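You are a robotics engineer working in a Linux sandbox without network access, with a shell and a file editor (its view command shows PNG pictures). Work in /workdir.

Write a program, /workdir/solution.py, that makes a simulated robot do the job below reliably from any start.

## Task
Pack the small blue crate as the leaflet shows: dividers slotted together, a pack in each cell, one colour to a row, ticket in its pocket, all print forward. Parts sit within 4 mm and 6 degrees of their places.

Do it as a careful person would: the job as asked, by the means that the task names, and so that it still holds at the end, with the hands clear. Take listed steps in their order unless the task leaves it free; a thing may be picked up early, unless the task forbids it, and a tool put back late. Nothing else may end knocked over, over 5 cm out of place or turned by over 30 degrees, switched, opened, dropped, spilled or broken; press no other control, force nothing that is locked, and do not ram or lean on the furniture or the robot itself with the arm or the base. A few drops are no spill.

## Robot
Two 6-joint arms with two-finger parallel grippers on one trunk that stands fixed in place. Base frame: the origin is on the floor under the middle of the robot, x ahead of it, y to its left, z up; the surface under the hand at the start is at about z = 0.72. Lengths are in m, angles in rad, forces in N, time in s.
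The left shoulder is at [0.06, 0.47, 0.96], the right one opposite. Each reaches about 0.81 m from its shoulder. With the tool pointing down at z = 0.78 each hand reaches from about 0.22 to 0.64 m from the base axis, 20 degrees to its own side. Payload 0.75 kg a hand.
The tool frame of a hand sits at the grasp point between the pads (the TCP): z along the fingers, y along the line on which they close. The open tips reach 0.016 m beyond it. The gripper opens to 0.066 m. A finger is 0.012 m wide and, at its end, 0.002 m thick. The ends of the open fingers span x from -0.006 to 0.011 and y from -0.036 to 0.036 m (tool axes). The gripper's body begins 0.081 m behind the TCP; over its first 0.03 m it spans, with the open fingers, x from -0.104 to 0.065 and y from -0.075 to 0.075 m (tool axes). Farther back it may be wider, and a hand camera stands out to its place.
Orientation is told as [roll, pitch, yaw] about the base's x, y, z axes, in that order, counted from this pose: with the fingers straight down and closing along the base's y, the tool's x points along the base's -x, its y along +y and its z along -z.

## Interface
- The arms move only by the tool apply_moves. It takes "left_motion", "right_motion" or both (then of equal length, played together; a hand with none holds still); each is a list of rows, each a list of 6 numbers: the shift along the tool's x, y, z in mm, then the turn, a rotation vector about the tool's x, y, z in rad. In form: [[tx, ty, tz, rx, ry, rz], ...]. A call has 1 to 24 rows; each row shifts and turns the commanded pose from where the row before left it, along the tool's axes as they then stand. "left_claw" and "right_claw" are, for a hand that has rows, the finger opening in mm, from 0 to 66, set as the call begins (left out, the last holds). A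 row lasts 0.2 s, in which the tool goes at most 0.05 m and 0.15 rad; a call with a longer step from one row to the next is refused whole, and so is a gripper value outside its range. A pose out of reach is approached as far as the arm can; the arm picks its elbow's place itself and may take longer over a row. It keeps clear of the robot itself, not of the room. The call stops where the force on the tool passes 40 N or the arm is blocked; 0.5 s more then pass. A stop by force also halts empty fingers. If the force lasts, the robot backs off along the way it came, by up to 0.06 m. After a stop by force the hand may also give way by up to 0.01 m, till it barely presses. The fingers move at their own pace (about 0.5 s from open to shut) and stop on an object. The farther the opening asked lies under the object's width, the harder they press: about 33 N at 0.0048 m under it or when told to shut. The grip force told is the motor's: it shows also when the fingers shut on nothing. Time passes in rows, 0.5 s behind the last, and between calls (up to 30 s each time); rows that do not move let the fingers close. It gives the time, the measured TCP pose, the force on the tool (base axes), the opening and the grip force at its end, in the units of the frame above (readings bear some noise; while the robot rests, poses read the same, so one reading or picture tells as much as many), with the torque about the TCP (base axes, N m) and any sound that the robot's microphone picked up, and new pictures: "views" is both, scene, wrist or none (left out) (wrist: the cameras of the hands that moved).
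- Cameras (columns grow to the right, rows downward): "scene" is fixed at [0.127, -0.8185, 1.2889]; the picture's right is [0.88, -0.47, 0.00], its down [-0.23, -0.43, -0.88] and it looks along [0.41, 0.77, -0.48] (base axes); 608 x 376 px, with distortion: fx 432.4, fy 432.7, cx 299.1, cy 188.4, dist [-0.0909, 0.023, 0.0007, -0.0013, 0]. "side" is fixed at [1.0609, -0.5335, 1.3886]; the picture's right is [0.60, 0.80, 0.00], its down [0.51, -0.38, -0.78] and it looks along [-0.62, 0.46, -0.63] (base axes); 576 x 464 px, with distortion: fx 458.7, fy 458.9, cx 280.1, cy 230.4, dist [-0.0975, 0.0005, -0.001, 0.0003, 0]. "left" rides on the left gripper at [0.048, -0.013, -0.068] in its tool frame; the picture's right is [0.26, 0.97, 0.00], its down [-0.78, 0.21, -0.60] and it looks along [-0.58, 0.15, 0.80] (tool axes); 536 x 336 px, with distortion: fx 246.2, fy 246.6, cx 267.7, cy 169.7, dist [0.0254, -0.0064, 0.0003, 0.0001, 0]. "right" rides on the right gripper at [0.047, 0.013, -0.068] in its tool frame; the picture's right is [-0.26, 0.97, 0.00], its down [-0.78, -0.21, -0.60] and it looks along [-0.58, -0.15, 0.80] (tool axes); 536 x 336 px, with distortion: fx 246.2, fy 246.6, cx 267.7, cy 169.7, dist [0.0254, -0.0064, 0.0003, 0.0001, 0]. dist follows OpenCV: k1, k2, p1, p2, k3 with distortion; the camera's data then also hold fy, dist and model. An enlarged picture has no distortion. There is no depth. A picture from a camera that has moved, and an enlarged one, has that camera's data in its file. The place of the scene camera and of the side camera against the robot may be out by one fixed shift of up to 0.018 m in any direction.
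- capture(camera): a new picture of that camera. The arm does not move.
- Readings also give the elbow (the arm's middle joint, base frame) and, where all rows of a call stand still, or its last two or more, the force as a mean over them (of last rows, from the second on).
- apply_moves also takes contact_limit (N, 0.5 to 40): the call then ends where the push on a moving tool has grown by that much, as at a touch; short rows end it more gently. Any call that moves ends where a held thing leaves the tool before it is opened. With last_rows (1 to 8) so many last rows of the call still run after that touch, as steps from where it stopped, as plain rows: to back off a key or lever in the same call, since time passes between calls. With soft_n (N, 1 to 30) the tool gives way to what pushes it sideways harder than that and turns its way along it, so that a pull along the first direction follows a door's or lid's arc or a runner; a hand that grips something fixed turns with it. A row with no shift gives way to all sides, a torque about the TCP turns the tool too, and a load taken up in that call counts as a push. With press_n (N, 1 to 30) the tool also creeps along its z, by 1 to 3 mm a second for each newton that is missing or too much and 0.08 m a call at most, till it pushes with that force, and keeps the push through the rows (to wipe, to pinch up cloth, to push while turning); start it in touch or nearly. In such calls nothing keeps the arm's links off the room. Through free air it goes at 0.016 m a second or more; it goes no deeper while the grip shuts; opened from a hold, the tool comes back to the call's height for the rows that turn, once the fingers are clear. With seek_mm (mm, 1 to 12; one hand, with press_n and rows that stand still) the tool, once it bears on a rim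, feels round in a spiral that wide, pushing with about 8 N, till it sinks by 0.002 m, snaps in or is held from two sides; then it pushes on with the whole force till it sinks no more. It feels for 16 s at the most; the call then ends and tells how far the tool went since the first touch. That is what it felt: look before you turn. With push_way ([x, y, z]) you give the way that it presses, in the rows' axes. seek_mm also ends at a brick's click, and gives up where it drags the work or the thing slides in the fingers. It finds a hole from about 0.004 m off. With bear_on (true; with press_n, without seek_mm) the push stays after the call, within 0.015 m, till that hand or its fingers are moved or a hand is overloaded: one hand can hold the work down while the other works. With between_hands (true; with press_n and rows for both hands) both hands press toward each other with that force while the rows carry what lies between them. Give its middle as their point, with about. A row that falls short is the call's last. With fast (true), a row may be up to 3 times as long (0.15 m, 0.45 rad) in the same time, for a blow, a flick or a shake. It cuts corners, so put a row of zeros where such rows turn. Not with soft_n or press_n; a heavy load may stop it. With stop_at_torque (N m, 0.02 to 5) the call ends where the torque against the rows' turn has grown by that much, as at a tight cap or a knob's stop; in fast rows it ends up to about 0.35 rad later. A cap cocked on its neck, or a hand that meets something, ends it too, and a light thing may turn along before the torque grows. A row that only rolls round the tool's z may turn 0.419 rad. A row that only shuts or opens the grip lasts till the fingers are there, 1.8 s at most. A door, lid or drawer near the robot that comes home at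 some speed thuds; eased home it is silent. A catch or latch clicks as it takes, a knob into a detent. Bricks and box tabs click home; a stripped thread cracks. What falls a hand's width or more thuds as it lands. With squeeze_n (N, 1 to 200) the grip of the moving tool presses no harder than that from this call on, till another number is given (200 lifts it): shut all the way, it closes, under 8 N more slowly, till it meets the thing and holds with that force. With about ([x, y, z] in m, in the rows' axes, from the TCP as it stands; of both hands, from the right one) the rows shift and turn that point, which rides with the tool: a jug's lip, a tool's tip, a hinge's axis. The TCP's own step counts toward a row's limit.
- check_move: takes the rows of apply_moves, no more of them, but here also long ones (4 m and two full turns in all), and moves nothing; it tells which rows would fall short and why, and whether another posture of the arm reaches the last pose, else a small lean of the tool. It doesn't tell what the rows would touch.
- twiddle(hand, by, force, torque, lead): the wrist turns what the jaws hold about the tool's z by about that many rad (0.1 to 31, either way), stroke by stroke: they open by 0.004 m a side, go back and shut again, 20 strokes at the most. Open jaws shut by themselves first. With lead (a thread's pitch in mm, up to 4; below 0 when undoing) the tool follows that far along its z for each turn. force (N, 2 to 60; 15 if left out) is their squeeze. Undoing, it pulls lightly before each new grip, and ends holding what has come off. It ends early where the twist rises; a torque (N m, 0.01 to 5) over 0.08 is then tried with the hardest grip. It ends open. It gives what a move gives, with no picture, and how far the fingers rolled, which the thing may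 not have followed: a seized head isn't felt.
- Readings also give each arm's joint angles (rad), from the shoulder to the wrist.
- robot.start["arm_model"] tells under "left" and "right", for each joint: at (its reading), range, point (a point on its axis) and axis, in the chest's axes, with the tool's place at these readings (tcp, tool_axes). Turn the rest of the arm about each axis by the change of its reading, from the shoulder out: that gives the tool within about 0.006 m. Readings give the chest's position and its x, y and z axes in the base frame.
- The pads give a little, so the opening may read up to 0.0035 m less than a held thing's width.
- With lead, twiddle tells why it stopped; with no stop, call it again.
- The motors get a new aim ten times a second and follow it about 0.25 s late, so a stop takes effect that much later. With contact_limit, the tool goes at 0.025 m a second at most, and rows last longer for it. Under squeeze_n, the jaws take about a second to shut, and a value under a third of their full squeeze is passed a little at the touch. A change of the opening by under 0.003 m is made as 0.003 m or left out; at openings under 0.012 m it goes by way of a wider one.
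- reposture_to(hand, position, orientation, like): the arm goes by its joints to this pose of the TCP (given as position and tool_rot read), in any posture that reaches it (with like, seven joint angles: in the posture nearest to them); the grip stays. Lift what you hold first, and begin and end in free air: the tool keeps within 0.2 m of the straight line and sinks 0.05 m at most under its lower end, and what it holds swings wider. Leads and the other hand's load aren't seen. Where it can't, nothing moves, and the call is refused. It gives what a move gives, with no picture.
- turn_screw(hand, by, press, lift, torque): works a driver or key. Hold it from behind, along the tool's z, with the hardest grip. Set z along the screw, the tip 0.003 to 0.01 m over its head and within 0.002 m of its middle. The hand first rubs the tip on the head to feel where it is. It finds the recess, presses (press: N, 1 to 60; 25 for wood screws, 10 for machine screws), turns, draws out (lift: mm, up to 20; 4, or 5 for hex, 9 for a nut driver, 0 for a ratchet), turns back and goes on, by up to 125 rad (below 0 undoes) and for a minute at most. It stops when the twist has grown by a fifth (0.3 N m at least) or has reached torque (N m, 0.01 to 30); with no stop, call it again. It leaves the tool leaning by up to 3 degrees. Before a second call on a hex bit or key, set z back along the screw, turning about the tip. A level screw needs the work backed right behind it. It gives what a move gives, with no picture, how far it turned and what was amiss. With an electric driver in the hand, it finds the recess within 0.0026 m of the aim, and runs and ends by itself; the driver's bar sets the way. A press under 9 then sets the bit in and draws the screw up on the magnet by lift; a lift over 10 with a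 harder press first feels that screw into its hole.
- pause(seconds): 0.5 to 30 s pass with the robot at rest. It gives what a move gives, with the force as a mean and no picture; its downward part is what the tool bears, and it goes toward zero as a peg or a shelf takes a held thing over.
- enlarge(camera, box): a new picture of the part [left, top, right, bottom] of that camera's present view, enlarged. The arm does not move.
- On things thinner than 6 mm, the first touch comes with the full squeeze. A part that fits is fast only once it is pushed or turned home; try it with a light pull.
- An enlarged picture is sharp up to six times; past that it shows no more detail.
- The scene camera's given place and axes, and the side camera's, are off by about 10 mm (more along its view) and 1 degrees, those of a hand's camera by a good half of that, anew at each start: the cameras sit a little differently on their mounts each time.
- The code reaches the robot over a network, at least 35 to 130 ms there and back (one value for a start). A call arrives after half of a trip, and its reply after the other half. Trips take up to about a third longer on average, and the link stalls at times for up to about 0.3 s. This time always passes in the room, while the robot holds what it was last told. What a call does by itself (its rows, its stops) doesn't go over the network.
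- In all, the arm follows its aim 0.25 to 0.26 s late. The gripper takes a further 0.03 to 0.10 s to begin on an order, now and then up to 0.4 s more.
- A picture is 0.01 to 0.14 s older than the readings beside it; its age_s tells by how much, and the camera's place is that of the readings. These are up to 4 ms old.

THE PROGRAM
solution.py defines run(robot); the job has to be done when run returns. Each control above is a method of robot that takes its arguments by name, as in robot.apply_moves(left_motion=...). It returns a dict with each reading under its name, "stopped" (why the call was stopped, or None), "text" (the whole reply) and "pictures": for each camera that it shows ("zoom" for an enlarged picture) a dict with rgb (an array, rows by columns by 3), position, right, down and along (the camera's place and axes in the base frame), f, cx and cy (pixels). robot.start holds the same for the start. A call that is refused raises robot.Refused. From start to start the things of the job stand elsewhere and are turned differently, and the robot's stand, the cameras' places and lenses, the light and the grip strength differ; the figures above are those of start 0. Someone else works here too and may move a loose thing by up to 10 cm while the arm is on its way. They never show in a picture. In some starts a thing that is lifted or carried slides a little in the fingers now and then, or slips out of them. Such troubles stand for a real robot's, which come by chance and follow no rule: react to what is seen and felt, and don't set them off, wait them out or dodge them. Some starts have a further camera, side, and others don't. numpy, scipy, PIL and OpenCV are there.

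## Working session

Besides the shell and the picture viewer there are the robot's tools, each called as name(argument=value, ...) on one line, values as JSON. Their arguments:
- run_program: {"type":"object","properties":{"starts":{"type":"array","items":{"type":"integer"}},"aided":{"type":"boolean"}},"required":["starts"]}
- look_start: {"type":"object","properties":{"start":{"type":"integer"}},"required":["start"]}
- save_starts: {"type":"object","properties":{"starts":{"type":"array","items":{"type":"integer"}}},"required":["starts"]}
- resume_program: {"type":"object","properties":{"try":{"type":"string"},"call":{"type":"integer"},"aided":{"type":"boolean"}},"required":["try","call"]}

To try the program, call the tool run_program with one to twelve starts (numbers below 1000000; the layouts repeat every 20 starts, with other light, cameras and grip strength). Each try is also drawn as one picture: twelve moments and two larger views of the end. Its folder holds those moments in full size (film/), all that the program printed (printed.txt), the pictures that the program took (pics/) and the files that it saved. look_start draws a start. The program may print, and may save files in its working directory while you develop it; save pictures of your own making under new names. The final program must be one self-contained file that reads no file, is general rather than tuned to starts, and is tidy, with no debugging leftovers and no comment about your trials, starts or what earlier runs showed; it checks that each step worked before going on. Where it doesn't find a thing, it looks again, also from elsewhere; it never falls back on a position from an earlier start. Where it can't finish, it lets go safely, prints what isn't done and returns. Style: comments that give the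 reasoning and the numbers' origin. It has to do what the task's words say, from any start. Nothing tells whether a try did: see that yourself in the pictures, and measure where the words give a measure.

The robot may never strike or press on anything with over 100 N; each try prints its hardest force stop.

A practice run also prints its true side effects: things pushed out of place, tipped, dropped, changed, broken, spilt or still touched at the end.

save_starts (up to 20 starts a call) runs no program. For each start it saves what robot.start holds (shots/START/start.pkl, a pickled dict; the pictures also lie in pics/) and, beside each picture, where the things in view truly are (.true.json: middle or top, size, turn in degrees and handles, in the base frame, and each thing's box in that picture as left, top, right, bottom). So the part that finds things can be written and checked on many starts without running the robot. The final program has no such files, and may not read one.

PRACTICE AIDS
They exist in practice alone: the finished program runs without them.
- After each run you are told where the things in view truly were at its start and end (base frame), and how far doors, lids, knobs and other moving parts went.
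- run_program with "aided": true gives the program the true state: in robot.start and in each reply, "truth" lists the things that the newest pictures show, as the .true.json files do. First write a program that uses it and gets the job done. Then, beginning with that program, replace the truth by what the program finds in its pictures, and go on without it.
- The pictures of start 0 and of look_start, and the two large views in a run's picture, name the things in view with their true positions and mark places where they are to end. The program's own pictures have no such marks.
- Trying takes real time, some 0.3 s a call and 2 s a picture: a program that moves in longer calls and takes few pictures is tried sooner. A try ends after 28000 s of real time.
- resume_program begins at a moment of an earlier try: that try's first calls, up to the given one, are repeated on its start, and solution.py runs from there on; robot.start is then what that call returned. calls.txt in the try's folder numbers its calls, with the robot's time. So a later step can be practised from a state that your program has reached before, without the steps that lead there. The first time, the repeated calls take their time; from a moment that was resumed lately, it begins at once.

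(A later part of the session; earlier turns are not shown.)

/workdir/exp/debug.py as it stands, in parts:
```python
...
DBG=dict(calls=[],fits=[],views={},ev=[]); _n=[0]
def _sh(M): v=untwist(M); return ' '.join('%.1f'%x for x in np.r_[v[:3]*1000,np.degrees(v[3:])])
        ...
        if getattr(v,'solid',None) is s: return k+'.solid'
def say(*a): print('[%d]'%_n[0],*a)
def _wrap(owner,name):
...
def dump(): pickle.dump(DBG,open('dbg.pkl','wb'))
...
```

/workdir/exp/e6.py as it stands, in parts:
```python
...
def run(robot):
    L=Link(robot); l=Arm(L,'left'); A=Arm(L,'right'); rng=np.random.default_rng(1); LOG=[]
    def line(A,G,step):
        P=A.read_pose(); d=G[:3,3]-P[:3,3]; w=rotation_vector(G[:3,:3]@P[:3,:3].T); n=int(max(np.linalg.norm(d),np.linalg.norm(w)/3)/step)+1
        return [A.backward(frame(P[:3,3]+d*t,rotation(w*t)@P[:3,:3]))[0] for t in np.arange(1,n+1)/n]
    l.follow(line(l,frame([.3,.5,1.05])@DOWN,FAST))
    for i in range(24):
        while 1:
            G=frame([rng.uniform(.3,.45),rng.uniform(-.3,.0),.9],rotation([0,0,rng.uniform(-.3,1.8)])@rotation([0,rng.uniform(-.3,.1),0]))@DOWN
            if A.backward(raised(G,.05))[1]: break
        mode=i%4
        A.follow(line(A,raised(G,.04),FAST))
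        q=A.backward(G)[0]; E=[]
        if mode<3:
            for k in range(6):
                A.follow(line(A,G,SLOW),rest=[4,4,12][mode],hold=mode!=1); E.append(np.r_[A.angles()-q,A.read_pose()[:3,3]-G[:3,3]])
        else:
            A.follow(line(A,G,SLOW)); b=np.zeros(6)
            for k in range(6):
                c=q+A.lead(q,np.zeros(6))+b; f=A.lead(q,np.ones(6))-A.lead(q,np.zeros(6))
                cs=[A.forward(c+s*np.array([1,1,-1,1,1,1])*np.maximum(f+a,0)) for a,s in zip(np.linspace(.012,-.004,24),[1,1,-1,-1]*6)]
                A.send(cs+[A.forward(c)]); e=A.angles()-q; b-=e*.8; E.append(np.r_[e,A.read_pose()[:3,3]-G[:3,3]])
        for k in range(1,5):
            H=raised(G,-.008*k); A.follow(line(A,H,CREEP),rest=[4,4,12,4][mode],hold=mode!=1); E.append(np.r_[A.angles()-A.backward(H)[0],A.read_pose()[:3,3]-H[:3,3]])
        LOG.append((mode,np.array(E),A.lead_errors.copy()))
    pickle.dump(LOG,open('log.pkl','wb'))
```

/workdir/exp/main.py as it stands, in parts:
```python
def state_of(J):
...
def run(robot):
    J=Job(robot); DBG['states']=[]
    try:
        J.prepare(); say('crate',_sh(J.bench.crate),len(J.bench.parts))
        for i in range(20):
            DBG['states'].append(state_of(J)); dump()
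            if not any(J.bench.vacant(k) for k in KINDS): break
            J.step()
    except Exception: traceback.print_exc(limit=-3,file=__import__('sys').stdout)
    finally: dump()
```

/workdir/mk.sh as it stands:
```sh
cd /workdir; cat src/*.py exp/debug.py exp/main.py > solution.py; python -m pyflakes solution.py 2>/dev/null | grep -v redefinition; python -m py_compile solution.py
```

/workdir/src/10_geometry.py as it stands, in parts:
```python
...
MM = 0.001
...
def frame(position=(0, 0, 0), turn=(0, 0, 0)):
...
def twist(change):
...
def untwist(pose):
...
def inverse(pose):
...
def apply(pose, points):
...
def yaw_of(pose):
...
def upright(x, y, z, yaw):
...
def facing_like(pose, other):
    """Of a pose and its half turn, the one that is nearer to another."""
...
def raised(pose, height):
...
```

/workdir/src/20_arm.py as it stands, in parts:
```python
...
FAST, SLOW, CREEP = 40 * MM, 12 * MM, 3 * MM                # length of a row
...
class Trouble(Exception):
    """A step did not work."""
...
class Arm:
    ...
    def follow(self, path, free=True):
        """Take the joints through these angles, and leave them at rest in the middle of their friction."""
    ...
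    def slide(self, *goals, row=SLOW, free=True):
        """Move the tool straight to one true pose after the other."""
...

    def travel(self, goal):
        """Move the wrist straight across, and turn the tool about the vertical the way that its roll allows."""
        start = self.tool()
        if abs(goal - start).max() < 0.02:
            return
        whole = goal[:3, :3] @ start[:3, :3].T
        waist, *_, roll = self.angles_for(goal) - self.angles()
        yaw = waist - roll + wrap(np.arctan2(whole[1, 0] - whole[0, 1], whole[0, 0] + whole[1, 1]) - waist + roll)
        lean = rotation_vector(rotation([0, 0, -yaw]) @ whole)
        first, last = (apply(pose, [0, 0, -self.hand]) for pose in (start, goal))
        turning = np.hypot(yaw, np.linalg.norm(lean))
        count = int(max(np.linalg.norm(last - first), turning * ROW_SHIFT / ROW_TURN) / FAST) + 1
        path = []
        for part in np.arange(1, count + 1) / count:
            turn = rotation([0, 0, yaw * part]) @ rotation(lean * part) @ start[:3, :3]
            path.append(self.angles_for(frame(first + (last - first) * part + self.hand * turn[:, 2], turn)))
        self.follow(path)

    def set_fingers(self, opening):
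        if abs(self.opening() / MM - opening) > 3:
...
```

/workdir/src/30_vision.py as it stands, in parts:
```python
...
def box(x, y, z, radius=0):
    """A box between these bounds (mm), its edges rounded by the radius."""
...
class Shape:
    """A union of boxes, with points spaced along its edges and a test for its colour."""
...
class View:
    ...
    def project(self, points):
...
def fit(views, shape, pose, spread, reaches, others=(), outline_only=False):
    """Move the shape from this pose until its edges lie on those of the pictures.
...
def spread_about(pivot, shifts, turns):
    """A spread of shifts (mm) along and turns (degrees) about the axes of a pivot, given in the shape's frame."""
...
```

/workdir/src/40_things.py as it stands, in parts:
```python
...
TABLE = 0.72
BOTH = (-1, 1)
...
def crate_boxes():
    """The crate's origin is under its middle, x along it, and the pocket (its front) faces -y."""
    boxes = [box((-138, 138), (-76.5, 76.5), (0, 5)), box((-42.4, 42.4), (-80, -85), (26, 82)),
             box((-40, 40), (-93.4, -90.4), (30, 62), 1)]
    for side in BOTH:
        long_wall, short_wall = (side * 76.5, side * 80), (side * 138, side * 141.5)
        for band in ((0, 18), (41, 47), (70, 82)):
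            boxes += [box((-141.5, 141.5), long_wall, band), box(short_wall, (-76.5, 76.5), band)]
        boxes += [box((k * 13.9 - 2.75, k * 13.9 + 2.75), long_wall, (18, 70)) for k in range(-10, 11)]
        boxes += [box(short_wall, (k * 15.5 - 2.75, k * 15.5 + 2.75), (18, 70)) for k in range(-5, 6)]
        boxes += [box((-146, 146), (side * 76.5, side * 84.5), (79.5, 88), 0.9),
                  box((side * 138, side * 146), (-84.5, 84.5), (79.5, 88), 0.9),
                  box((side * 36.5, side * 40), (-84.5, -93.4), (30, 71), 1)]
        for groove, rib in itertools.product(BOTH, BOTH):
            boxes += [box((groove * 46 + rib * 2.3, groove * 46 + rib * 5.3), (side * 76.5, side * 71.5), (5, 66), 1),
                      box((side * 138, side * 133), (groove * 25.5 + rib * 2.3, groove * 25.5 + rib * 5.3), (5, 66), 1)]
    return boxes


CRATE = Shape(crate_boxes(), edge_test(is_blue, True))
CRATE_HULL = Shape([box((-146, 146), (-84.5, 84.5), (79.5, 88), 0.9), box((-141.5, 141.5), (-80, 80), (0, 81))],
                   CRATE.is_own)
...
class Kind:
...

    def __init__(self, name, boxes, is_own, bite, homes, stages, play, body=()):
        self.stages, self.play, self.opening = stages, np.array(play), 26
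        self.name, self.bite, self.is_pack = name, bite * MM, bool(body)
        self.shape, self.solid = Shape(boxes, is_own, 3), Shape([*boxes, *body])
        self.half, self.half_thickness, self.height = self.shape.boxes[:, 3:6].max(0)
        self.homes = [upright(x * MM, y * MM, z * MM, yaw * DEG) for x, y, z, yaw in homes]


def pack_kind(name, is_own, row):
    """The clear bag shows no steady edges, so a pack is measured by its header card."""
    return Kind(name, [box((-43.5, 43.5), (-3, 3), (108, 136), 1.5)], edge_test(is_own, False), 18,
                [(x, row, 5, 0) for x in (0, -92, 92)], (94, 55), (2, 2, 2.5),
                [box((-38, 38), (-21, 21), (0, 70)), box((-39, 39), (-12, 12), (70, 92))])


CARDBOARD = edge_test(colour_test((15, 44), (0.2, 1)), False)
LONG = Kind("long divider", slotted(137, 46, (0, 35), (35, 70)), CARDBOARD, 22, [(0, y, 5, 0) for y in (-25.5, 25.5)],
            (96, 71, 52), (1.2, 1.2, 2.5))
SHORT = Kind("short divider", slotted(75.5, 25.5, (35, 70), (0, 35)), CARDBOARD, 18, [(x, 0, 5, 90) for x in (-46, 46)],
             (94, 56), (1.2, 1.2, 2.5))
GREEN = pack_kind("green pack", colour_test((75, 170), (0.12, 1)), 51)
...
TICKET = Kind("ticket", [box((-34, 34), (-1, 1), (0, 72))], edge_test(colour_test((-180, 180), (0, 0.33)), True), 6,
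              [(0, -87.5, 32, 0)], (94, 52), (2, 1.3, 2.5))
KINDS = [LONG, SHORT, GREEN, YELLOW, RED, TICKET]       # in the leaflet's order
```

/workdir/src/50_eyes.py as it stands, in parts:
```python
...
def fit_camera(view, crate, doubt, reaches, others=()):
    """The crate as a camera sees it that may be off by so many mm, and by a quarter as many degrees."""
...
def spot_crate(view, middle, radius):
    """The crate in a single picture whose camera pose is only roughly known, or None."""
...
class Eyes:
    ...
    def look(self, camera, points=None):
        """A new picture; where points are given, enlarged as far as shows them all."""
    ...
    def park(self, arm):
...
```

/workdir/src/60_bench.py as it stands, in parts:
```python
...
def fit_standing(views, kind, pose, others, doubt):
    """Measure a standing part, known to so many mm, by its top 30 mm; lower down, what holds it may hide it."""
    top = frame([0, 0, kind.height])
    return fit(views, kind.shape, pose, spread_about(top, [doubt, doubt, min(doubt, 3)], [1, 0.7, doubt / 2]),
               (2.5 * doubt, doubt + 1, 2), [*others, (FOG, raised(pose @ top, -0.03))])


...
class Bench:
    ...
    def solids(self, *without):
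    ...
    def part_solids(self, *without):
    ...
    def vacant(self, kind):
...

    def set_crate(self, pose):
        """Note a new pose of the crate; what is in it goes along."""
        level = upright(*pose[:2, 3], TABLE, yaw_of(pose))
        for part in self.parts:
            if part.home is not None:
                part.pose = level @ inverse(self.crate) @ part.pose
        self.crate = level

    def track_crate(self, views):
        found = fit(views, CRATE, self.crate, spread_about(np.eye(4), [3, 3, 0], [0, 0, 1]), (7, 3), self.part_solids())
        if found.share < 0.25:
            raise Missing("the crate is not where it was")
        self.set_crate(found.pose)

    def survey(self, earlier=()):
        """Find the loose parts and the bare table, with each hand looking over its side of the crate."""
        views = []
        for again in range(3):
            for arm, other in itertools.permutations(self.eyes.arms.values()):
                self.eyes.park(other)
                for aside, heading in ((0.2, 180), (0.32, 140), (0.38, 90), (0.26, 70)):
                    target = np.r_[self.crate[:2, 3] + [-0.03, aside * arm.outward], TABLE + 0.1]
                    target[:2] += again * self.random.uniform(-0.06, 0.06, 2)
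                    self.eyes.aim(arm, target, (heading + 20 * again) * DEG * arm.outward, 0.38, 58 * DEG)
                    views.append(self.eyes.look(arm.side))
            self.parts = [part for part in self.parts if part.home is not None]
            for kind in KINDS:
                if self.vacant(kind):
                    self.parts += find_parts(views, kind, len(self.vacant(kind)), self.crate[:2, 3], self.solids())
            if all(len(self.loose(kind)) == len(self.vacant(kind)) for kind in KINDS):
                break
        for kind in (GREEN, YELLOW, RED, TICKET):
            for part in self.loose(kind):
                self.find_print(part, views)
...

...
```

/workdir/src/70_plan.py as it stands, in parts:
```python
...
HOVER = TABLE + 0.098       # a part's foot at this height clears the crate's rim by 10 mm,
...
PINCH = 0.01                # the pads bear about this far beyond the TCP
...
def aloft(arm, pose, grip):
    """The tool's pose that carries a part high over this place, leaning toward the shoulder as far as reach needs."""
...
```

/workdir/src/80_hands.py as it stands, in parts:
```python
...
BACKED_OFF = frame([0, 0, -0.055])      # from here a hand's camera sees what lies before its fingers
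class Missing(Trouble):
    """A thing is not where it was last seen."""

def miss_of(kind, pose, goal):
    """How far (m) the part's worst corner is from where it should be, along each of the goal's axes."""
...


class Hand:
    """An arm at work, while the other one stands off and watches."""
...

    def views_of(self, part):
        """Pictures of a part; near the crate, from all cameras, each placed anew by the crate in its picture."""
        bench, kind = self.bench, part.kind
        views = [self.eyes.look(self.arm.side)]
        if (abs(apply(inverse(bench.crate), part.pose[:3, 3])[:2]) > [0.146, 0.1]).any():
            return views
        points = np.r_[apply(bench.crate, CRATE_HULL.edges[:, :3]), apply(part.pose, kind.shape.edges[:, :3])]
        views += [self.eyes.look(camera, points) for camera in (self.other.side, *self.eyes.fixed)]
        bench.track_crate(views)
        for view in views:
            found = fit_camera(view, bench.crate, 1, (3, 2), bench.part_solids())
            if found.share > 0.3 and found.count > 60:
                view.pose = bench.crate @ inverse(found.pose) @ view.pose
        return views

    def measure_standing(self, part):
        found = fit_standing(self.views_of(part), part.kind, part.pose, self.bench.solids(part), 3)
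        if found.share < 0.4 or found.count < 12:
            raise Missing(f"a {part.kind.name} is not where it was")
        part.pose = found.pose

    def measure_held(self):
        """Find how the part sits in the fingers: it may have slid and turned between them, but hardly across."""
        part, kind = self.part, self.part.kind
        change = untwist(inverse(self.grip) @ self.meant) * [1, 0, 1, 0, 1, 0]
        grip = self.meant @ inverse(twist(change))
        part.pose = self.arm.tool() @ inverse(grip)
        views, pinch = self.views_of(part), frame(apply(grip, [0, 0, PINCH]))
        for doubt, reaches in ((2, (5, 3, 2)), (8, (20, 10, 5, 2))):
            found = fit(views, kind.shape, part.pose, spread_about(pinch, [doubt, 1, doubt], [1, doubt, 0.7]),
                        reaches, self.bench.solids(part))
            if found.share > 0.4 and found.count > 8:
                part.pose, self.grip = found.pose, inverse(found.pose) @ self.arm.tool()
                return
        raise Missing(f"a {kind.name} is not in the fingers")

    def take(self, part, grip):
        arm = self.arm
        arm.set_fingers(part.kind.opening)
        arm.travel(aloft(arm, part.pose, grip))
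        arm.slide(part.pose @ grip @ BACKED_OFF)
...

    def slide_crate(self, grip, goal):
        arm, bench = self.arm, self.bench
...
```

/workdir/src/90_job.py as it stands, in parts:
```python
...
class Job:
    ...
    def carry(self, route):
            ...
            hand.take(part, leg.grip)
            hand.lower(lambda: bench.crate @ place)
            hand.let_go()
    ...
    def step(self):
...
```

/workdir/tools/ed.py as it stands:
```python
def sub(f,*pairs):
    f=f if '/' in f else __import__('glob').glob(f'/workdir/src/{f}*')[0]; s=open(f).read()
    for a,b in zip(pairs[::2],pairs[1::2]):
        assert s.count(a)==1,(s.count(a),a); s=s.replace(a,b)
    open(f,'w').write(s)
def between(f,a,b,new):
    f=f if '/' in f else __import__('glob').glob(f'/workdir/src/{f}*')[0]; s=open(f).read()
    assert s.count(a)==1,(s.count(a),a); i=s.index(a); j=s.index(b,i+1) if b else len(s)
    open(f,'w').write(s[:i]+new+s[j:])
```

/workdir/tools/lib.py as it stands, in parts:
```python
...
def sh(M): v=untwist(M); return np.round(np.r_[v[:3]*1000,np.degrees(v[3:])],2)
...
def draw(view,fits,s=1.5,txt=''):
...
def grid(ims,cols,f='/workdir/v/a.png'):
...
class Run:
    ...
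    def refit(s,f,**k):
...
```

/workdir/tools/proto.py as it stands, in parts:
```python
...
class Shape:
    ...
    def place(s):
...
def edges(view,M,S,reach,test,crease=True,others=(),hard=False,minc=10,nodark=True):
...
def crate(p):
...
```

```bash
cd /workdir/tools && python - <<'E'
from ed import *
sub('20','''    def travel(self''','''    def settle(self, goal, points, play, free=True):
        """Each move ends a millimetre or two off; repeat it until these points of the tool are within the play."""
        for _ in range(5):
            miss = apply(self.tool(), points) - apply(goal, points)
            if np.linalg.norm(miss * [1, 1, 0.5], axis=-1).max() < play:
                return
            self.slide(goal, free=free)

    def travel(self''','''        self.follow(path)

    def set''','''        self.follow(path, free=False)

    def set''')
sub('40','''homes, stages, play, body=()):
        self.stages, self.play, self.opening = stages, np.array(play), 26
''','''homes, stages, body=()):
        self.stages = stages
''','''[(x, row, 5, 0) for x in (0, -92, 92)], (94, 55), (2, 2, 2.5),''','''[(x, row, 6, 0) for x in (0, -92, 92)], [(94, 2), (58, 5), (7.5, 2)],''',
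'''[(0, y, 5, 0) for y''','''[(0, y, 6, 0) for y''','''(96, 71, 52), (1.2, 1.2, 2.5))''','''[(95, 1.4), (72, 1.8), (52, 5), (4, 5)])''',
'''[(x, 0, 5, 90)''','''[(x, 0, 6, 90)''','''(94, 56), (1.2, 1.2, 2.5))''','''[(94, 1.4), (58, 5), (4, 5)])''','''(94, 52), (2, 1.3, 2.5))''','''[(94, 1.4), (52, 2.5), (33, 2.5)])''',
'box((-138, 138), (-76.5, 76.5), (0, 5))','box((-138, 138), (-76.5, 76.5), (0, 6))')
sub('60','''    top = frame([0, 0, kind.height])
    return fit(views, kind.shape, pose, spread_about(top, [doubt, doubt, min(doubt, 3)], [1, 0.7, doubt / 2]),''','''    top = frame([0, 0, kind.height])
    pose = upright(*(pose @ top)[:3, 3], yaw_of(pose)) @ inverse(top)
    return fit(views, kind.shape, pose, spread_about(top, [doubt, doubt, min(doubt, 3)], [0.3, 0.7, doubt / 2]),''')
between('60','    def track_crate','    def survey','''    def track_crate(self, views):
        """Follow the crate by these views; tells whether it was still within a few millimetres of its place."""
        def measure(pose):
            return fit(views, CRATE, pose, spread_about(np.eye(4), [3, 3, 0], [0, 0, 1]), (7, 3), self.part_solids())

        found = measure(self.crate)
        if found.share > 0.4:
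            self.set_crate(found.pose)
            return True
        say('CRATE LOST', found.share, found.count)
        views = [self.eyes.look(camera) for camera in (*self.eyes.fixed, *self.eyes.arms)]
        sightings = [spot_crate(view, self.crate[:2, 3], 0.35) for view in views]
        poses = [facing_like(upright(*one.pose[:2, 3], TABLE, yaw_of(one.pose)), self.crate) for one in sightings if one]
        found = max(map(measure, [self.crate, *poses]), key=lambda one: one.share)
        say('   found', found.share, _sh(inverse(self.crate) @ found.pose))
        if found.share < 0.3:
            raise Missing("the crate is not where it was")
        self.set_crate(found.pose)
        return False

''')
between('80','def miss_of','class Hand','''def foot_of(kind):
    return np.array([[x * kind.half, 0, 0] for x in BOTH])


''')
between('80','    def views_of','    def slide_crate','''    def views_of(self, part):
        """Pictures of a part and the crate from all cameras, each placed anew by the crate in its picture."""
        bench = self.bench
        for _ in range(2):
            points = np.r_[apply(bench.crate, CRATE_HULL.edges[:, :3]), apply(part.pose, part.kind.shape.edges[:, :3])]
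            views = [self.eyes.look(self.arm.side)]
            views += [self.eyes.look(camera, points) for camera in (self.other.side, *self.eyes.fixed)]
            if bench.track_crate(views):
                break
        for view in views:
            found = fit_camera(view, bench.crate, 1, (3, 2), bench.part_solids())
            if found.share > 0.3 and found.count > 60:
                view.pose = bench.crate @ inverse(found.pose) @ view.pose
        return views

    def measure_standing(self, part):
        views = self.views_of(part) if self.bench.holds(part.pose) else [self.eyes.look(self.arm.side)]
        found = fit_standing(views, part.kind, part.pose, self.bench.solids(part), 3)
        say('   stands', _sh(inverse(part.pose) @ found.pose), '%.2f/%d' % (found.share, found.count))
        if found.share < 0.4 or found.count < 12:
            raise Missing(f"a {part.kind.name} is not where it was")
        part.pose = found.pose

    def measure_held(self):
        """Find how the part sits in the fingers: it may have slid and turned between them, but hardly across."""
        part, kind = self.part, self.part.kind
        change = untwist(inverse(self.grip) @ self.meant) * [1, 0, 1, 0, 1, 0]
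        grip = self.meant @ inverse(twist(change))
        part.pose = self.arm.tool() @ inverse(grip)
        views, pinch = self.views_of(part), frame(apply(grip, [0, 0, PINCH]))
        for doubt, reaches in ((2, (5, 3, 2)), (8, (20, 10, 5, 2))):
            found = fit(views, kind.shape, part.pose, spread_about(pinch, [doubt, 1, doubt], [0.4, doubt, 0.7]),
                        reaches, self.bench.solids(part))
            if found.share > 0.5 and found.count > 20:
                part.pose, self.grip = found.pose, inverse(found.pose) @ self.arm.tool()
                self.note = '%d %.2f/%d' % (doubt, found.share, found.count)
                return
        raise Missing(f"a {kind.name} is not in the fingers {found.share} {found.count}")

    def take(self, part, grip):
        arm = self.arm
        arm.set_fingers(26)
        arm.travel(aloft(arm, part.pose, grip))
        arm.slide(part.pose @ grip @ BACKED_OFF)
        self.measure_standing(part)
        arm.slide(part.pose @ grip @ frame([0, 0, -0.035]), part.pose @ grip)
        arm.settle(part.pose @ grip, [0, 0, PINCH], 1.5 * MM)
        arm.set_fingers(0)
        self.part, self.grip, self.meant, part.home = part, inverse(part.pose) @ arm.tool(), grip, None
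        arm.slide(raised(part.pose, HOVER - part.pose[2, 3]) @ grip, aloft(arm, part.pose, grip), free=False)

    def lower(self, place, stages):
        """Lower the part by stages. It goes on only where it is seen to be in line, and back where it has caught."""
        arm, kind, stage = self.arm, self.part.kind, 0
        arm.travel(aloft(arm, self.bench.crate @ place, self.grip))
        self.measure_held()
        for _ in range(14):
            height, play = np.multiply(stages[stage], MM)
            goal = raised(place, height - place[2, 3])
            tool = self.bench.crate @ goal @ self.grip
            arm.slide(raised(tool, max(arm.tool()[2, 3] - tool[2, 3] - 0.02, 0)), tool,
                      row=CREEP if stage else SLOW, free=stage == 0)
            if play < 3 * MM:
                arm.settle(tool, apply(inverse(self.grip), foot_of(kind)), 0.8 * play)
            self.measure_held()
            miss = apply(inverse(self.bench.crate @ goal) @ self.part.pose, foot_of(kind)) - foot_of(kind)
            say('   stage', stage, _sh(inverse(self.bench.crate @ goal) @ self.part.pose), '| grip', _sh(inverse(self.meant) @ self.grip), self.note)
            if miss[:, 2].max() > 5 * MM:
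                stage = max(stage - 1, 0)
            elif abs(miss[:, :2]).max() < play:
                if stage == len(stages) - 1:
                    return
                stage += 1
        raise Trouble(f"a {kind.name} does not go in")

    def let_go(self):
        arm, part = self.arm, self.part
        arm.set_fingers(14)
        self.part = None
        arm.slide(arm.tool() @ BACKED_OFF)
        try:
            arm.set_fingers(26)
            self.measure_standing(part)
        finally:
            arm.slide(aloft(arm, part.pose, self.meant), row=FAST, free=False)

''')
sub('60','''    def set_crate''','''    def holds(self, pose):
        return (abs(apply(inverse(self.crate), pose[:3, 3])[:2]) < [0.146, 0.095]).all()

    def set_crate''')
sub('90','hand.lower(lambda: bench.crate @ place)','hand.lower(place, part.kind.stages if leg is route.legs[-1] else [(1, 4)])')
E
cd .. && python - <<'E'
import sys; sys.path.insert(0,'tools')
from ed import *
between('exp/main.py','        for i in range(20)','    except Exception','''        bad=0
        for i in range(24):
            DBG['states'].append(state_of(J)); dump()
            if not any(J.bench.vacant(k) for k in KINDS): break
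            try: J.step()
            except Missing as e:
                say('MISSING',e); bad+=1
                if bad>2 or any(h.part for h in J.hands.values()): raise
                for a in J.arms.values():
                    if a.tool()[2,3]<.94: a.slide(raised(a.tool(),.96-a.tool()[2,3]),free=False)
                J.bench.survey()
        for a in J.arms.values(): J.eyes.park(a)
        print('DONE')
''')
sub('exp/main.py',"    finally: dump()","""    finally:
        dump(); open('log.txt','w').write('\\n'.join(LOG)); print('\\n'.join(l[:150] for l in LOG if any(w in l for w in('STOPPED','SOUND','MISSING','LOST'))))""",
"traceback.print_exc(limit=-3,file=__import__('sys').stdout)","say(traceback.format_exc()); print(traceback.format_exc().split('\\n')[-2])")
sub('exp/debug.py',"def say(*a): print('[%d]'%_n[0],*a)","LOG=[]\ndef say(*a): LOG.append(' '.join(map(str,('[%d]'%_n[0],*a))))")
E
sh mk.sh; python - <<'E'
import sys; sys.path.insert(0,'/workdir/tools')
from lib import *
for nm in('012_start5','012_start12'):
    R=Run(nm); print([round(float(f['share']),2) for f in R.fits if f['shape']=='CRATE' and len(f['views'])>1][::3]); print([round(float(f['share']),2) for f in R.fits if f['shape']!='CRATE' and f['n']>100][::3])
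E
```

```text
[0.59, 0.55, 0.51, 0.58, 0.59, 0.53, 0.61, 0.57, 0.52, 0.61, 0.59, 0.64, 0.65, 0.59, 0.6, 0.6, 0.62, 0.63, 0.62, 0.62, 0.64, 0.61]
[0.63, 0.66, 0.82, 0.78, 0.69, 0.73, 0.81, 0.86, 0.94, 0.77, 0.89, 0.73, 0.79, 0.64, 0.59, 0.5, 0.45, 0.53, 0.58, 0.48, 0.41, 0.45, 0.49, 0.74, 0.47, 0.41, 0.4, 0.61, 0.62, 0.64]
[0.69, 0.73, 0.72, 0.71, 0.7, 0.69, 0.69, 0.7, 0.69, 0.72, 0.69, 0.71, 0.7, 0.7]
[0.61, 0.68, 0.73, 0.72, 0.67, 0.59, 0.66, 0.66, 0.66, 0.91, 0.69, 0.73, 0.69, 0.58, 0.66, 0.78, 0.55, 0.5, 0.62, 0.6, 0.55]
```

```bash
cd /workdir && cat > tools/show.py <<'E'
from lib import *
# show.py run n [shape-substring] [crop px]
R=Run(sys.argv[1]); ims=[]; crop=int(sys.argv[4]) if len(sys.argv)>4 else 0; want=sys.argv[3] if len(sys.argv)>3 else '.shape'
for n in map(int,sys.argv[2].split(',')):
    f=[f for f in R.fits if f['n']==n and want in f['shape']]; f=f[0] if want=='CRATE' else f[-1]
    views,F=R.refit(f); print(n,f['shape'],'%.2f/%d'%(F.share,F.count),sh(inverse(f['pose'])@F.pose))
    for v in views:
        k=np.array([u is v for u in F.edges.view],bool); txt='%d %s %d/%d'%(n,v.camera,F.matched[k].sum(),k.sum())
        if crop:
            s=400/crop; im=draw(v,[F],s); c=v.project(apply(F.pose,eval(f['shape']).edges[:,:3])).clip(0,v.size).mean(0)*s
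            im=np.pad(im,((200,200),(200,200),(0,0)))[int(c[1])+40:int(c[1])+360,int(c[0]):int(c[0])+400].copy(); cv2.putText(im,txt,(3,14),0,.5,(0,255,255),1); ims.append(im)
        else: ims.append(draw(v,[F],1.3,txt))
grid(ims,len(views) if crop else min(2,len(ims)))
E
python tools/show.py 012_start5 465
```

```text
465 GREEN.shape 0.41/109 [-0.14  1.06  0.24  0.5   0.03 -0.34]
```

View /workdir/v/a.png

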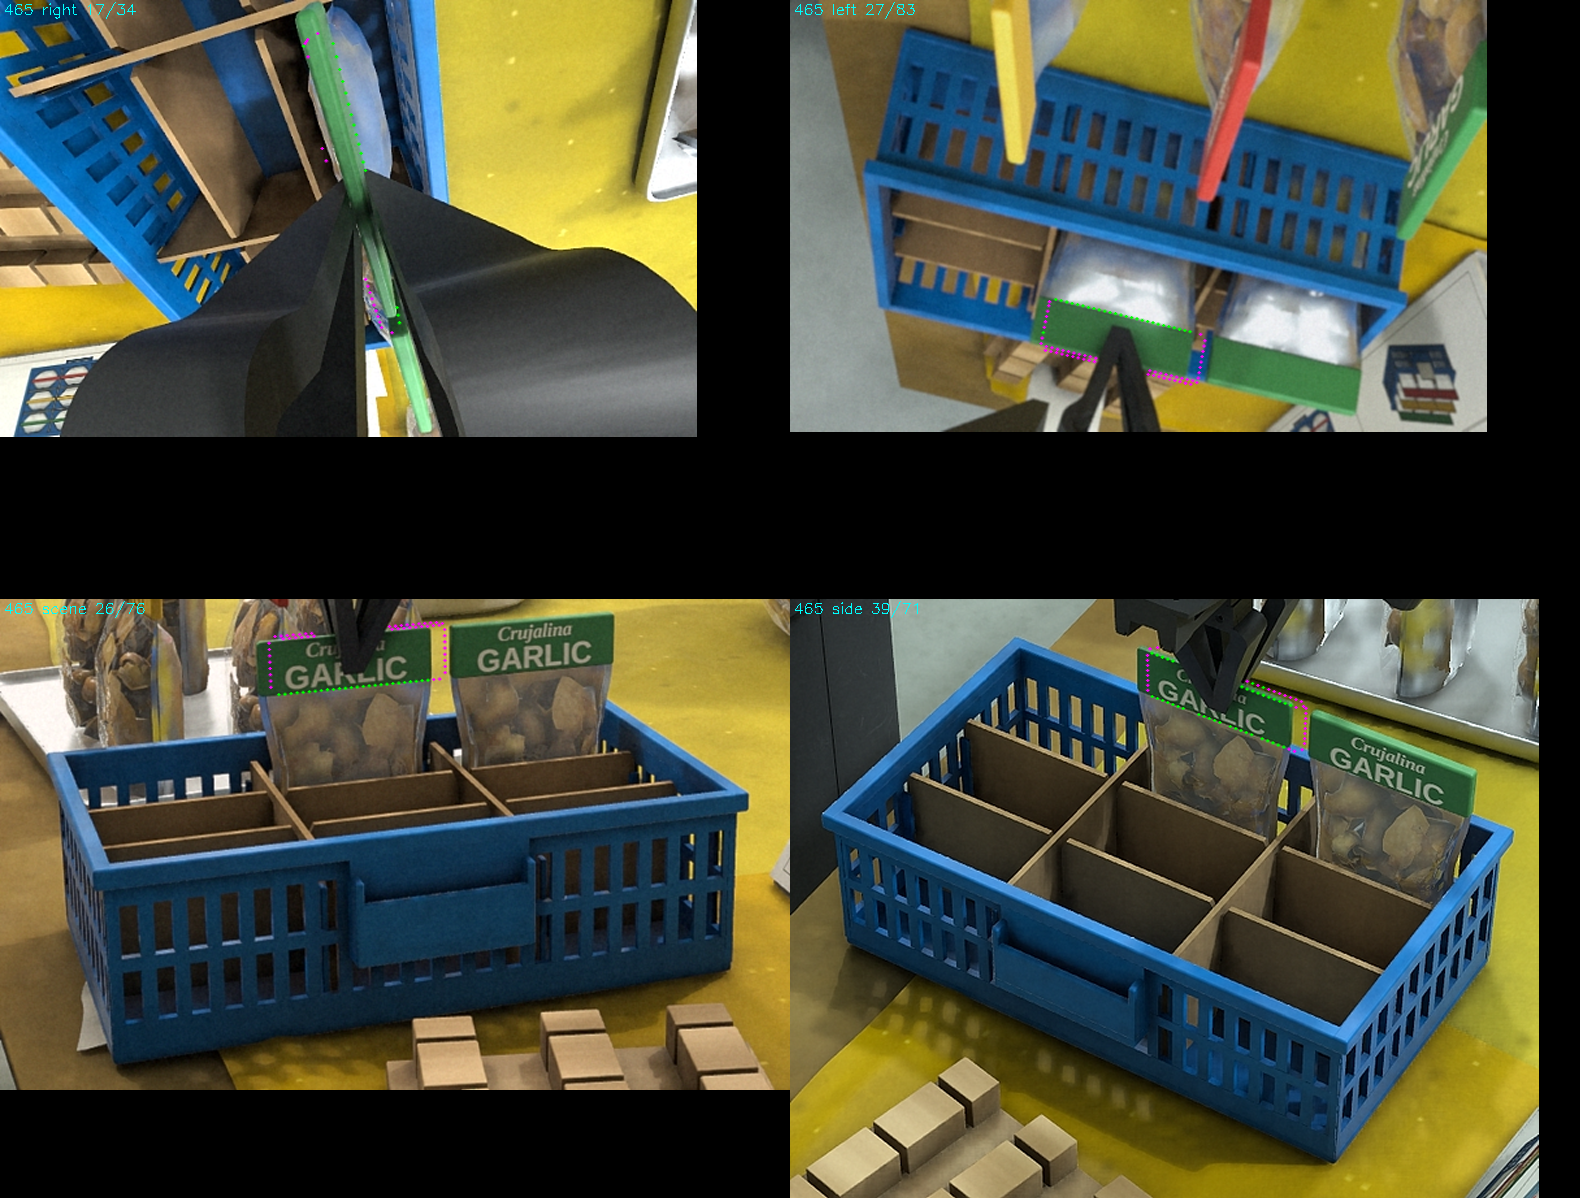

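```bash
cd /workdir && cat > tools/w2.py <<'E'
from lib import *
from scipy.linalg import eigh
res=collections.defaultdict(list)
def weakest(F,spread):
    S=F.edges.slopes@spread/F.edges.floor[:,None]/2; I=np.eye(6)*4
    return eigh(I+S[F.matched].T@S[F.matched],I+S.T@S,eigvals_only=True)[0]
for nm in sys.argv[1:]:
    R=Run(nm)
    for f in [f for f in R.fits if '.shape' in f['shape'] and f['n']>97 and len(f['views'])>1][::3]:
        sp=f['spread']*[4,1,4,1,4,1]; views,F=R.refit(f,spread=sp,reaches=(20,10,5,2)); _,G=R.refit(f)
        print(f['n'],f['shape'][:5],'%.2f %.2f | %.2f %.2f'%(G.share,weakest(G,f['spread']),F.share,weakest(F,f['spread'])),sh(inverse(f['out'])@F.pose))
        E=F.edges; sc=np.linalg.norm(E.slopes[:,:3],axis=1); N=E.slopes[:,:3]/sc[:,None]
        for p,n,o,s,v in zip(E.points,N,E.offsets[:,0],sc,E.view):
            K=eval(f['shape'][:-6]); key='end' if abs(p[0])>K.half-.0012 else 'top' if p[2]>K.height-.0014 else 'bottom' if abs(p[2]-K.shape.boxes[:,2].min())<.0014 else 'other'
            if key=='top': key+=' own' if v is views[0] else ' near' if p[1]*apply(inverse(F.pose),v.pose[:3,3])[1]>0 else ' far'
            res[f['shape'][:5],key].append(o/s if o<100 else np.nan)
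for k in sorted(res):
    a=np.array(res[k])*1000; print(k,len(a),'found %.2f'%np.isfinite(a).mean(),np.nanpercentile(a,[10,25,50,75,90]))
E
python tools/w2.py 012_start5 012_start12
```

```text
102 LONG. 0.63 0.51 | 0.64 0.55 [ 0.    0.05  0.01  0.06 -0.01 -0.01]
117 LONG. 0.66 0.49 | 0.62 0.39 [-0.31 -0.2  -0.22 -0.4   0.19  0.25]
143 LONG. 0.85 0.76 | 0.83 0.71 [ 0.02 -0.05 -0.05 -0.05 -0.04 -0.  ]
158 LONG. 0.69 0.57 | 0.70 0.61 [-0.03  0.    0.1   0.06  0.04  0.06]
173 LONG. 0.68 0.53 | 0.68 0.48 [-0.05  0.01 -0.04 -0.05  0.01  0.02]
198 SHORT 0.80 0.63 | 0.80 0.63 [-0.03  0.   -0.01  0.01 -0.01  0.  ]
213 SHORT 0.82 0.65 | 0.83 0.64 [ 0.03 -0.    0.    0.   -0.    0.  ]
228 SHORT 0.82 0.70 | 0.80 0.65 [1.15 0.05 0.03 0.04 0.06 0.  ]
253 SHORT 0.77 0.60 | 0.77 0.59 [-0.  0. -0. -0.  0.  0.]
269 SHORT 0.89 0.42 | 0.91 0.54 [-0.18  0.09  0.    0.11 -0.14 -0.06]
324 GREEN 0.54 0.17 | 0.54 0.11 [ 0.01  0.23 -0.08  0.02 -0.04 -0.11]
339 GREEN 0.57 0.15 | 0.56 0.11 [-0.1   0.19  0.06  0.16  0.06  0.04]
354 GREEN 0.56 0.25 | 0.49 0.26 [-2.29 -2.07 -0.35 -0.48  1.08 -0.6 ]
369 GREEN 0.51 0.29 | 0.46 0.19 [-1.88 -1.24 -0.12  0.08  0.84 -0.12]
384 GREEN 0.55 0.35 | 0.51 0.22 [-2.9  -0.64  0.02  0.11  1.38  0.29]
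440 GREEN 0.51 0.02 | 0.70 0.35 [-5.52 -0.45 -0.11 -0.3   0.09  0.28]
455 GREEN 0.41 0.03 | 0.55 0.34 [-5.96  0.09 -0.01  0.02 -0.06 -0.08]
470 GREEN 0.42 0.10 | 0.57 0.32 [-5.67  0.57  0.    0.19 -0.06 -0.13]
480 GREEN 0.60 0.41 | 0.61 0.33 [-0.33  0.2  -0.1   0.03  0.13  0.19]
495 GREEN 0.64 0.39 | 0.64 0.37 [-0.18  0.39  0.01  0.14  0.03  0.08]
510 GREEN 0.61 0.35 | 0.64 0.35 [ 0.3   0.    0.   -0.02  0.03 -0.16]
111 LONG. 0.68 0.38 | 0.67 0.36 [ 0.01  0.02  0.    0.01 -0.    0.  ]
126 LONG. 0.65 0.37 | 0.65 0.37 [ 0.   -0.01 -0.01 -0.01 -0.    0.  ]
141 LONG. 0.66 0.30 | 0.65 0.30 [-0. -0.  0. -0.  0.  0.]
168 LONG. 0.70 0.37 | 0.70 0.39 [ 0.02  0.01  0.03 -0.02 -0.02  0.01]
183 LONG. 0.71 0.45 | 0.70 0.42 [ 0.   -0.02 -0.   -0.02 -0.01 -0.  ]
209 SHORT 0.66 0.40 | 0.70 0.44 [ 0.53 -0.08 -0.07 -0.04 -0.   -0.05]
224 SHORT 0.66 0.36 | 0.67 0.37 [-0.   -0.    0.01 -0.    0.   -0.  ]
239 SHORT 0.66 0.34 | 0.66 0.34 [-0.01  0.    0.01  0.    0.01 -0.  ]
255 SHORT 0.91 0.70 | 0.91 0.70 [-0.11 -0.01  0.02  0.    0.01 -0.  ]
279 SHORT 0.72 0.39 | 0.68 0.42 [-1.59  0.21  0.17  0.07  0.18  0.01]
294 SHORT 0.56 0.17 | 0.55 0.19 [-0.3  -0.01  0.25 -0.06  0.33 -0.09]
309 SHORT 0.60 0.21 | 0.60 0.17 [-0.18 -0.    0.19 -0.05  0.24 -0.05]
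324 SHORT 0.58 0.17 | 0.57 0.16 [-0.05 -0.02  0.17 -0.06  0.25 -0.04]
339 SHORT 0.47 0.22 | 0.53 0.26 [ 0.12  0.04 -0.17  0.1  -0.23  0.1 ]
('GREEN', 'bottom') 897 found 0.98 [-1.06 -0.54 -0.25 -0.08  0.04]
('GREEN', 'end') 632 found 0.86 [-1.02 -0.61 -0.35 -0.16 -0.02]
('GREEN', 'other') 21 found 0.95 [-1.35 -0.91 -0.34 -0.1   0.12]
('GREEN', 'top far') 474 found 0.84 [-1.84 -1.72 -1.24 -0.71 -0.24]
('GREEN', 'top near') 393 found 0.76 [-0.56  0.11  0.28  1.42  1.8 ]
('GREEN', 'top own') 169 found 0.83 [-1.73 -1.41 -1.24 -0.84 -0.63]
('LONG.', 'bottom') 1202 found 0.82 [-0.22 -0.03  0.05  0.15  0.3 ]
('LONG.', 'end') 835 found 0.78 [-0.76 -0.21 -0.03  0.13  0.3 ]
('LONG.', 'other') 1285 found 0.78 [-0.77 -0.36 -0.14  0.04  0.29]
('LONG.', 'top far') 2018 found 0.90 [-1.09 -0.3   0.07  0.18  0.36]
('LONG.', 'top near') 1635 found 0.72 [-0.28 -0.12  0.04  0.13  0.87]
('LONG.', 'top own') 579 found 0.56 [-0.49 -0.12  0.05  0.16  0.33]
('SHORT', 'bottom') 878 found 0.86 [-0.27 -0.04  0.05  0.18  0.3 ]
('SHORT', 'end') 894 found 0.71 [-0.47 -0.2   0.01  0.16  0.29]
('SHORT', 'other') 583 found 0.92 [-0.37 -0.16 -0.    0.14  0.69]
('SHORT', 'top far') 845 found 0.83 [-0.15 -0.01  0.11  0.21  0.33]
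('SHORT', 'top near') 819 found 0.67 [-0.1  -0.01  0.06  0.18  0.32]
('SHORT', 'top own') 633 found 0.65 [-0.26 -0.1  -0.    0.1   0.25]
```

```bash
cd /workdir && python tools/show.py 012_start5 495,354,396 .shape 170
```

```text
495 GREEN.shape 0.64/153 [-0.12 -0.25  0.26  0.01  0.07 -0.07]
354 GREEN.shape 0.56/139 [-1.81  1.66 -0.39  0.1   0.72  0.56]Traceback (most recent call last):
  File "/workdir/tools/show.py", line 5, in <module>
    f=[f for f in R.fits if f['n']==n and want in f['shape']]; f=f[0] if want=='CRATE' else f[-1]
                                                                                            ~^^^^
IndexError: list index out of range
```

View /workdir/v/a.png

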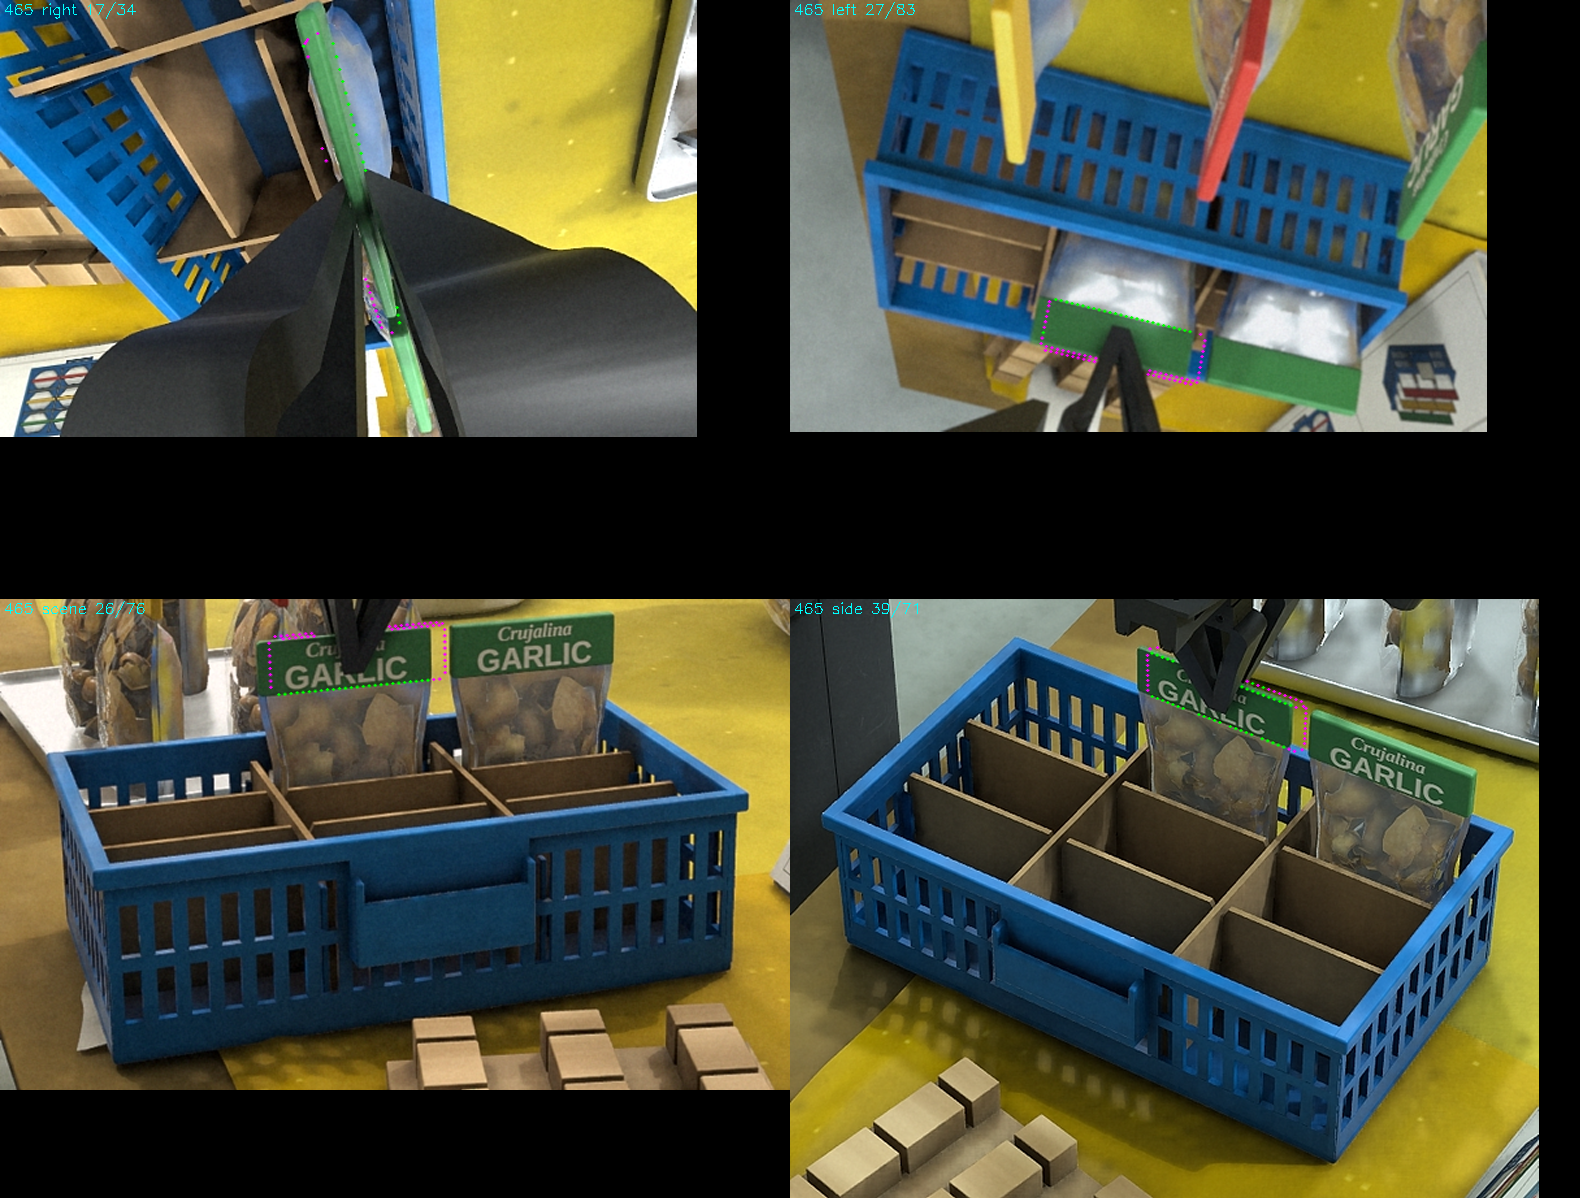

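```bash
cd /workdir && python tools/show.py 012_start5 495,354,395 .shape 170; cat > tools/w3.py <<'E'
from lib import *
R=Run('012_start5'); fs=[f for f in R.fits if 'GREEN' in f['shape'] and f['n'] in(319,329,339,349,395,480,495,510,520)]
V=[[R.view(*v) for v in f['views']] for f in fs]
for h,t,z,r in [(43.5,3,108,1.5)]+list(itertools.product((43.2,),(1.5,2,2.5),(108.5,109.2,110),(.5,1.4))):
    S=Shape([box((-h,h),(-t,t),(z,136),r)],GREEN.shape.is_own,3)
    Fs=[fit(v,S,f['out'],f['spread'],f['reaches'],[(eval(n),p) for n,p in f['others'] if n!='FOG']) for v,f in zip(V,fs)]
    print(h,t,z,r,'%.2f'%np.mean([F.share for F in Fs]),sum(F.count for F in Fs),'%.2f'%np.mean([np.median(abs(F.edges.offsets[:,0])) for F in Fs]),sh(Fs[4].pose)[2])
E
python tools/w3.py
```

```text
495 GREEN.shape 0.64/153 [-0.12 -0.25  0.26  0.01  0.07 -0.07]
354 GREEN.shape 0.56/139 [-1.81  1.66 -0.39  0.1   0.72  0.56]
395 GREEN.shape 0.76/280 [ 0.1   2.54  0.08  0.82  0.35 -0.9 ]
43.5 3 108 1.5 0.60 1307 0.63 726.6
43.2 1.5 108.5 0.5 0.77 1750 0.44 726.7
43.2 1.5 108.5 1.4 0.80 1765 0.40 726.6
43.2 1.5 109.2 0.5 0.80 1834 0.30 726.23
43.2 1.5 109.2 1.4 0.81 1795 0.39 725.87
43.2 1.5 110 0.5 0.83 1778 0.36 725.26
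43.2 1.5 110 1.4 0.74 1647 0.55 725.02
43.2 2 108.5 0.5 0.75 1646 0.48 726.64
43.2 2 108.5 1.4 0.80 1769 0.41 726.65
43.2 2 109.2 0.5 0.84 1869 0.36 726.27
43.2 2 109.2 1.4 0.84 1776 0.31 726.14
43.2 2 110 0.5 0.86 1877 0.33 725.64
43.2 2 110 1.4 0.84 1780 0.41 725.07
43.2 2.5 108.5 0.5 0.63 1452 0.59 726.14
43.2 2.5 108.5 1.4 0.67 1546 0.34 726.54
43.2 2.5 109.2 0.5 0.73 1641 0.45 726.17
43.2 2.5 109.2 1.4 0.80 1761 0.38 726.24
43.2 2.5 110 0.5 0.79 1737 0.42 725.94
43.2 2.5 110 1.4 0.76 1649 0.30 725.75
```

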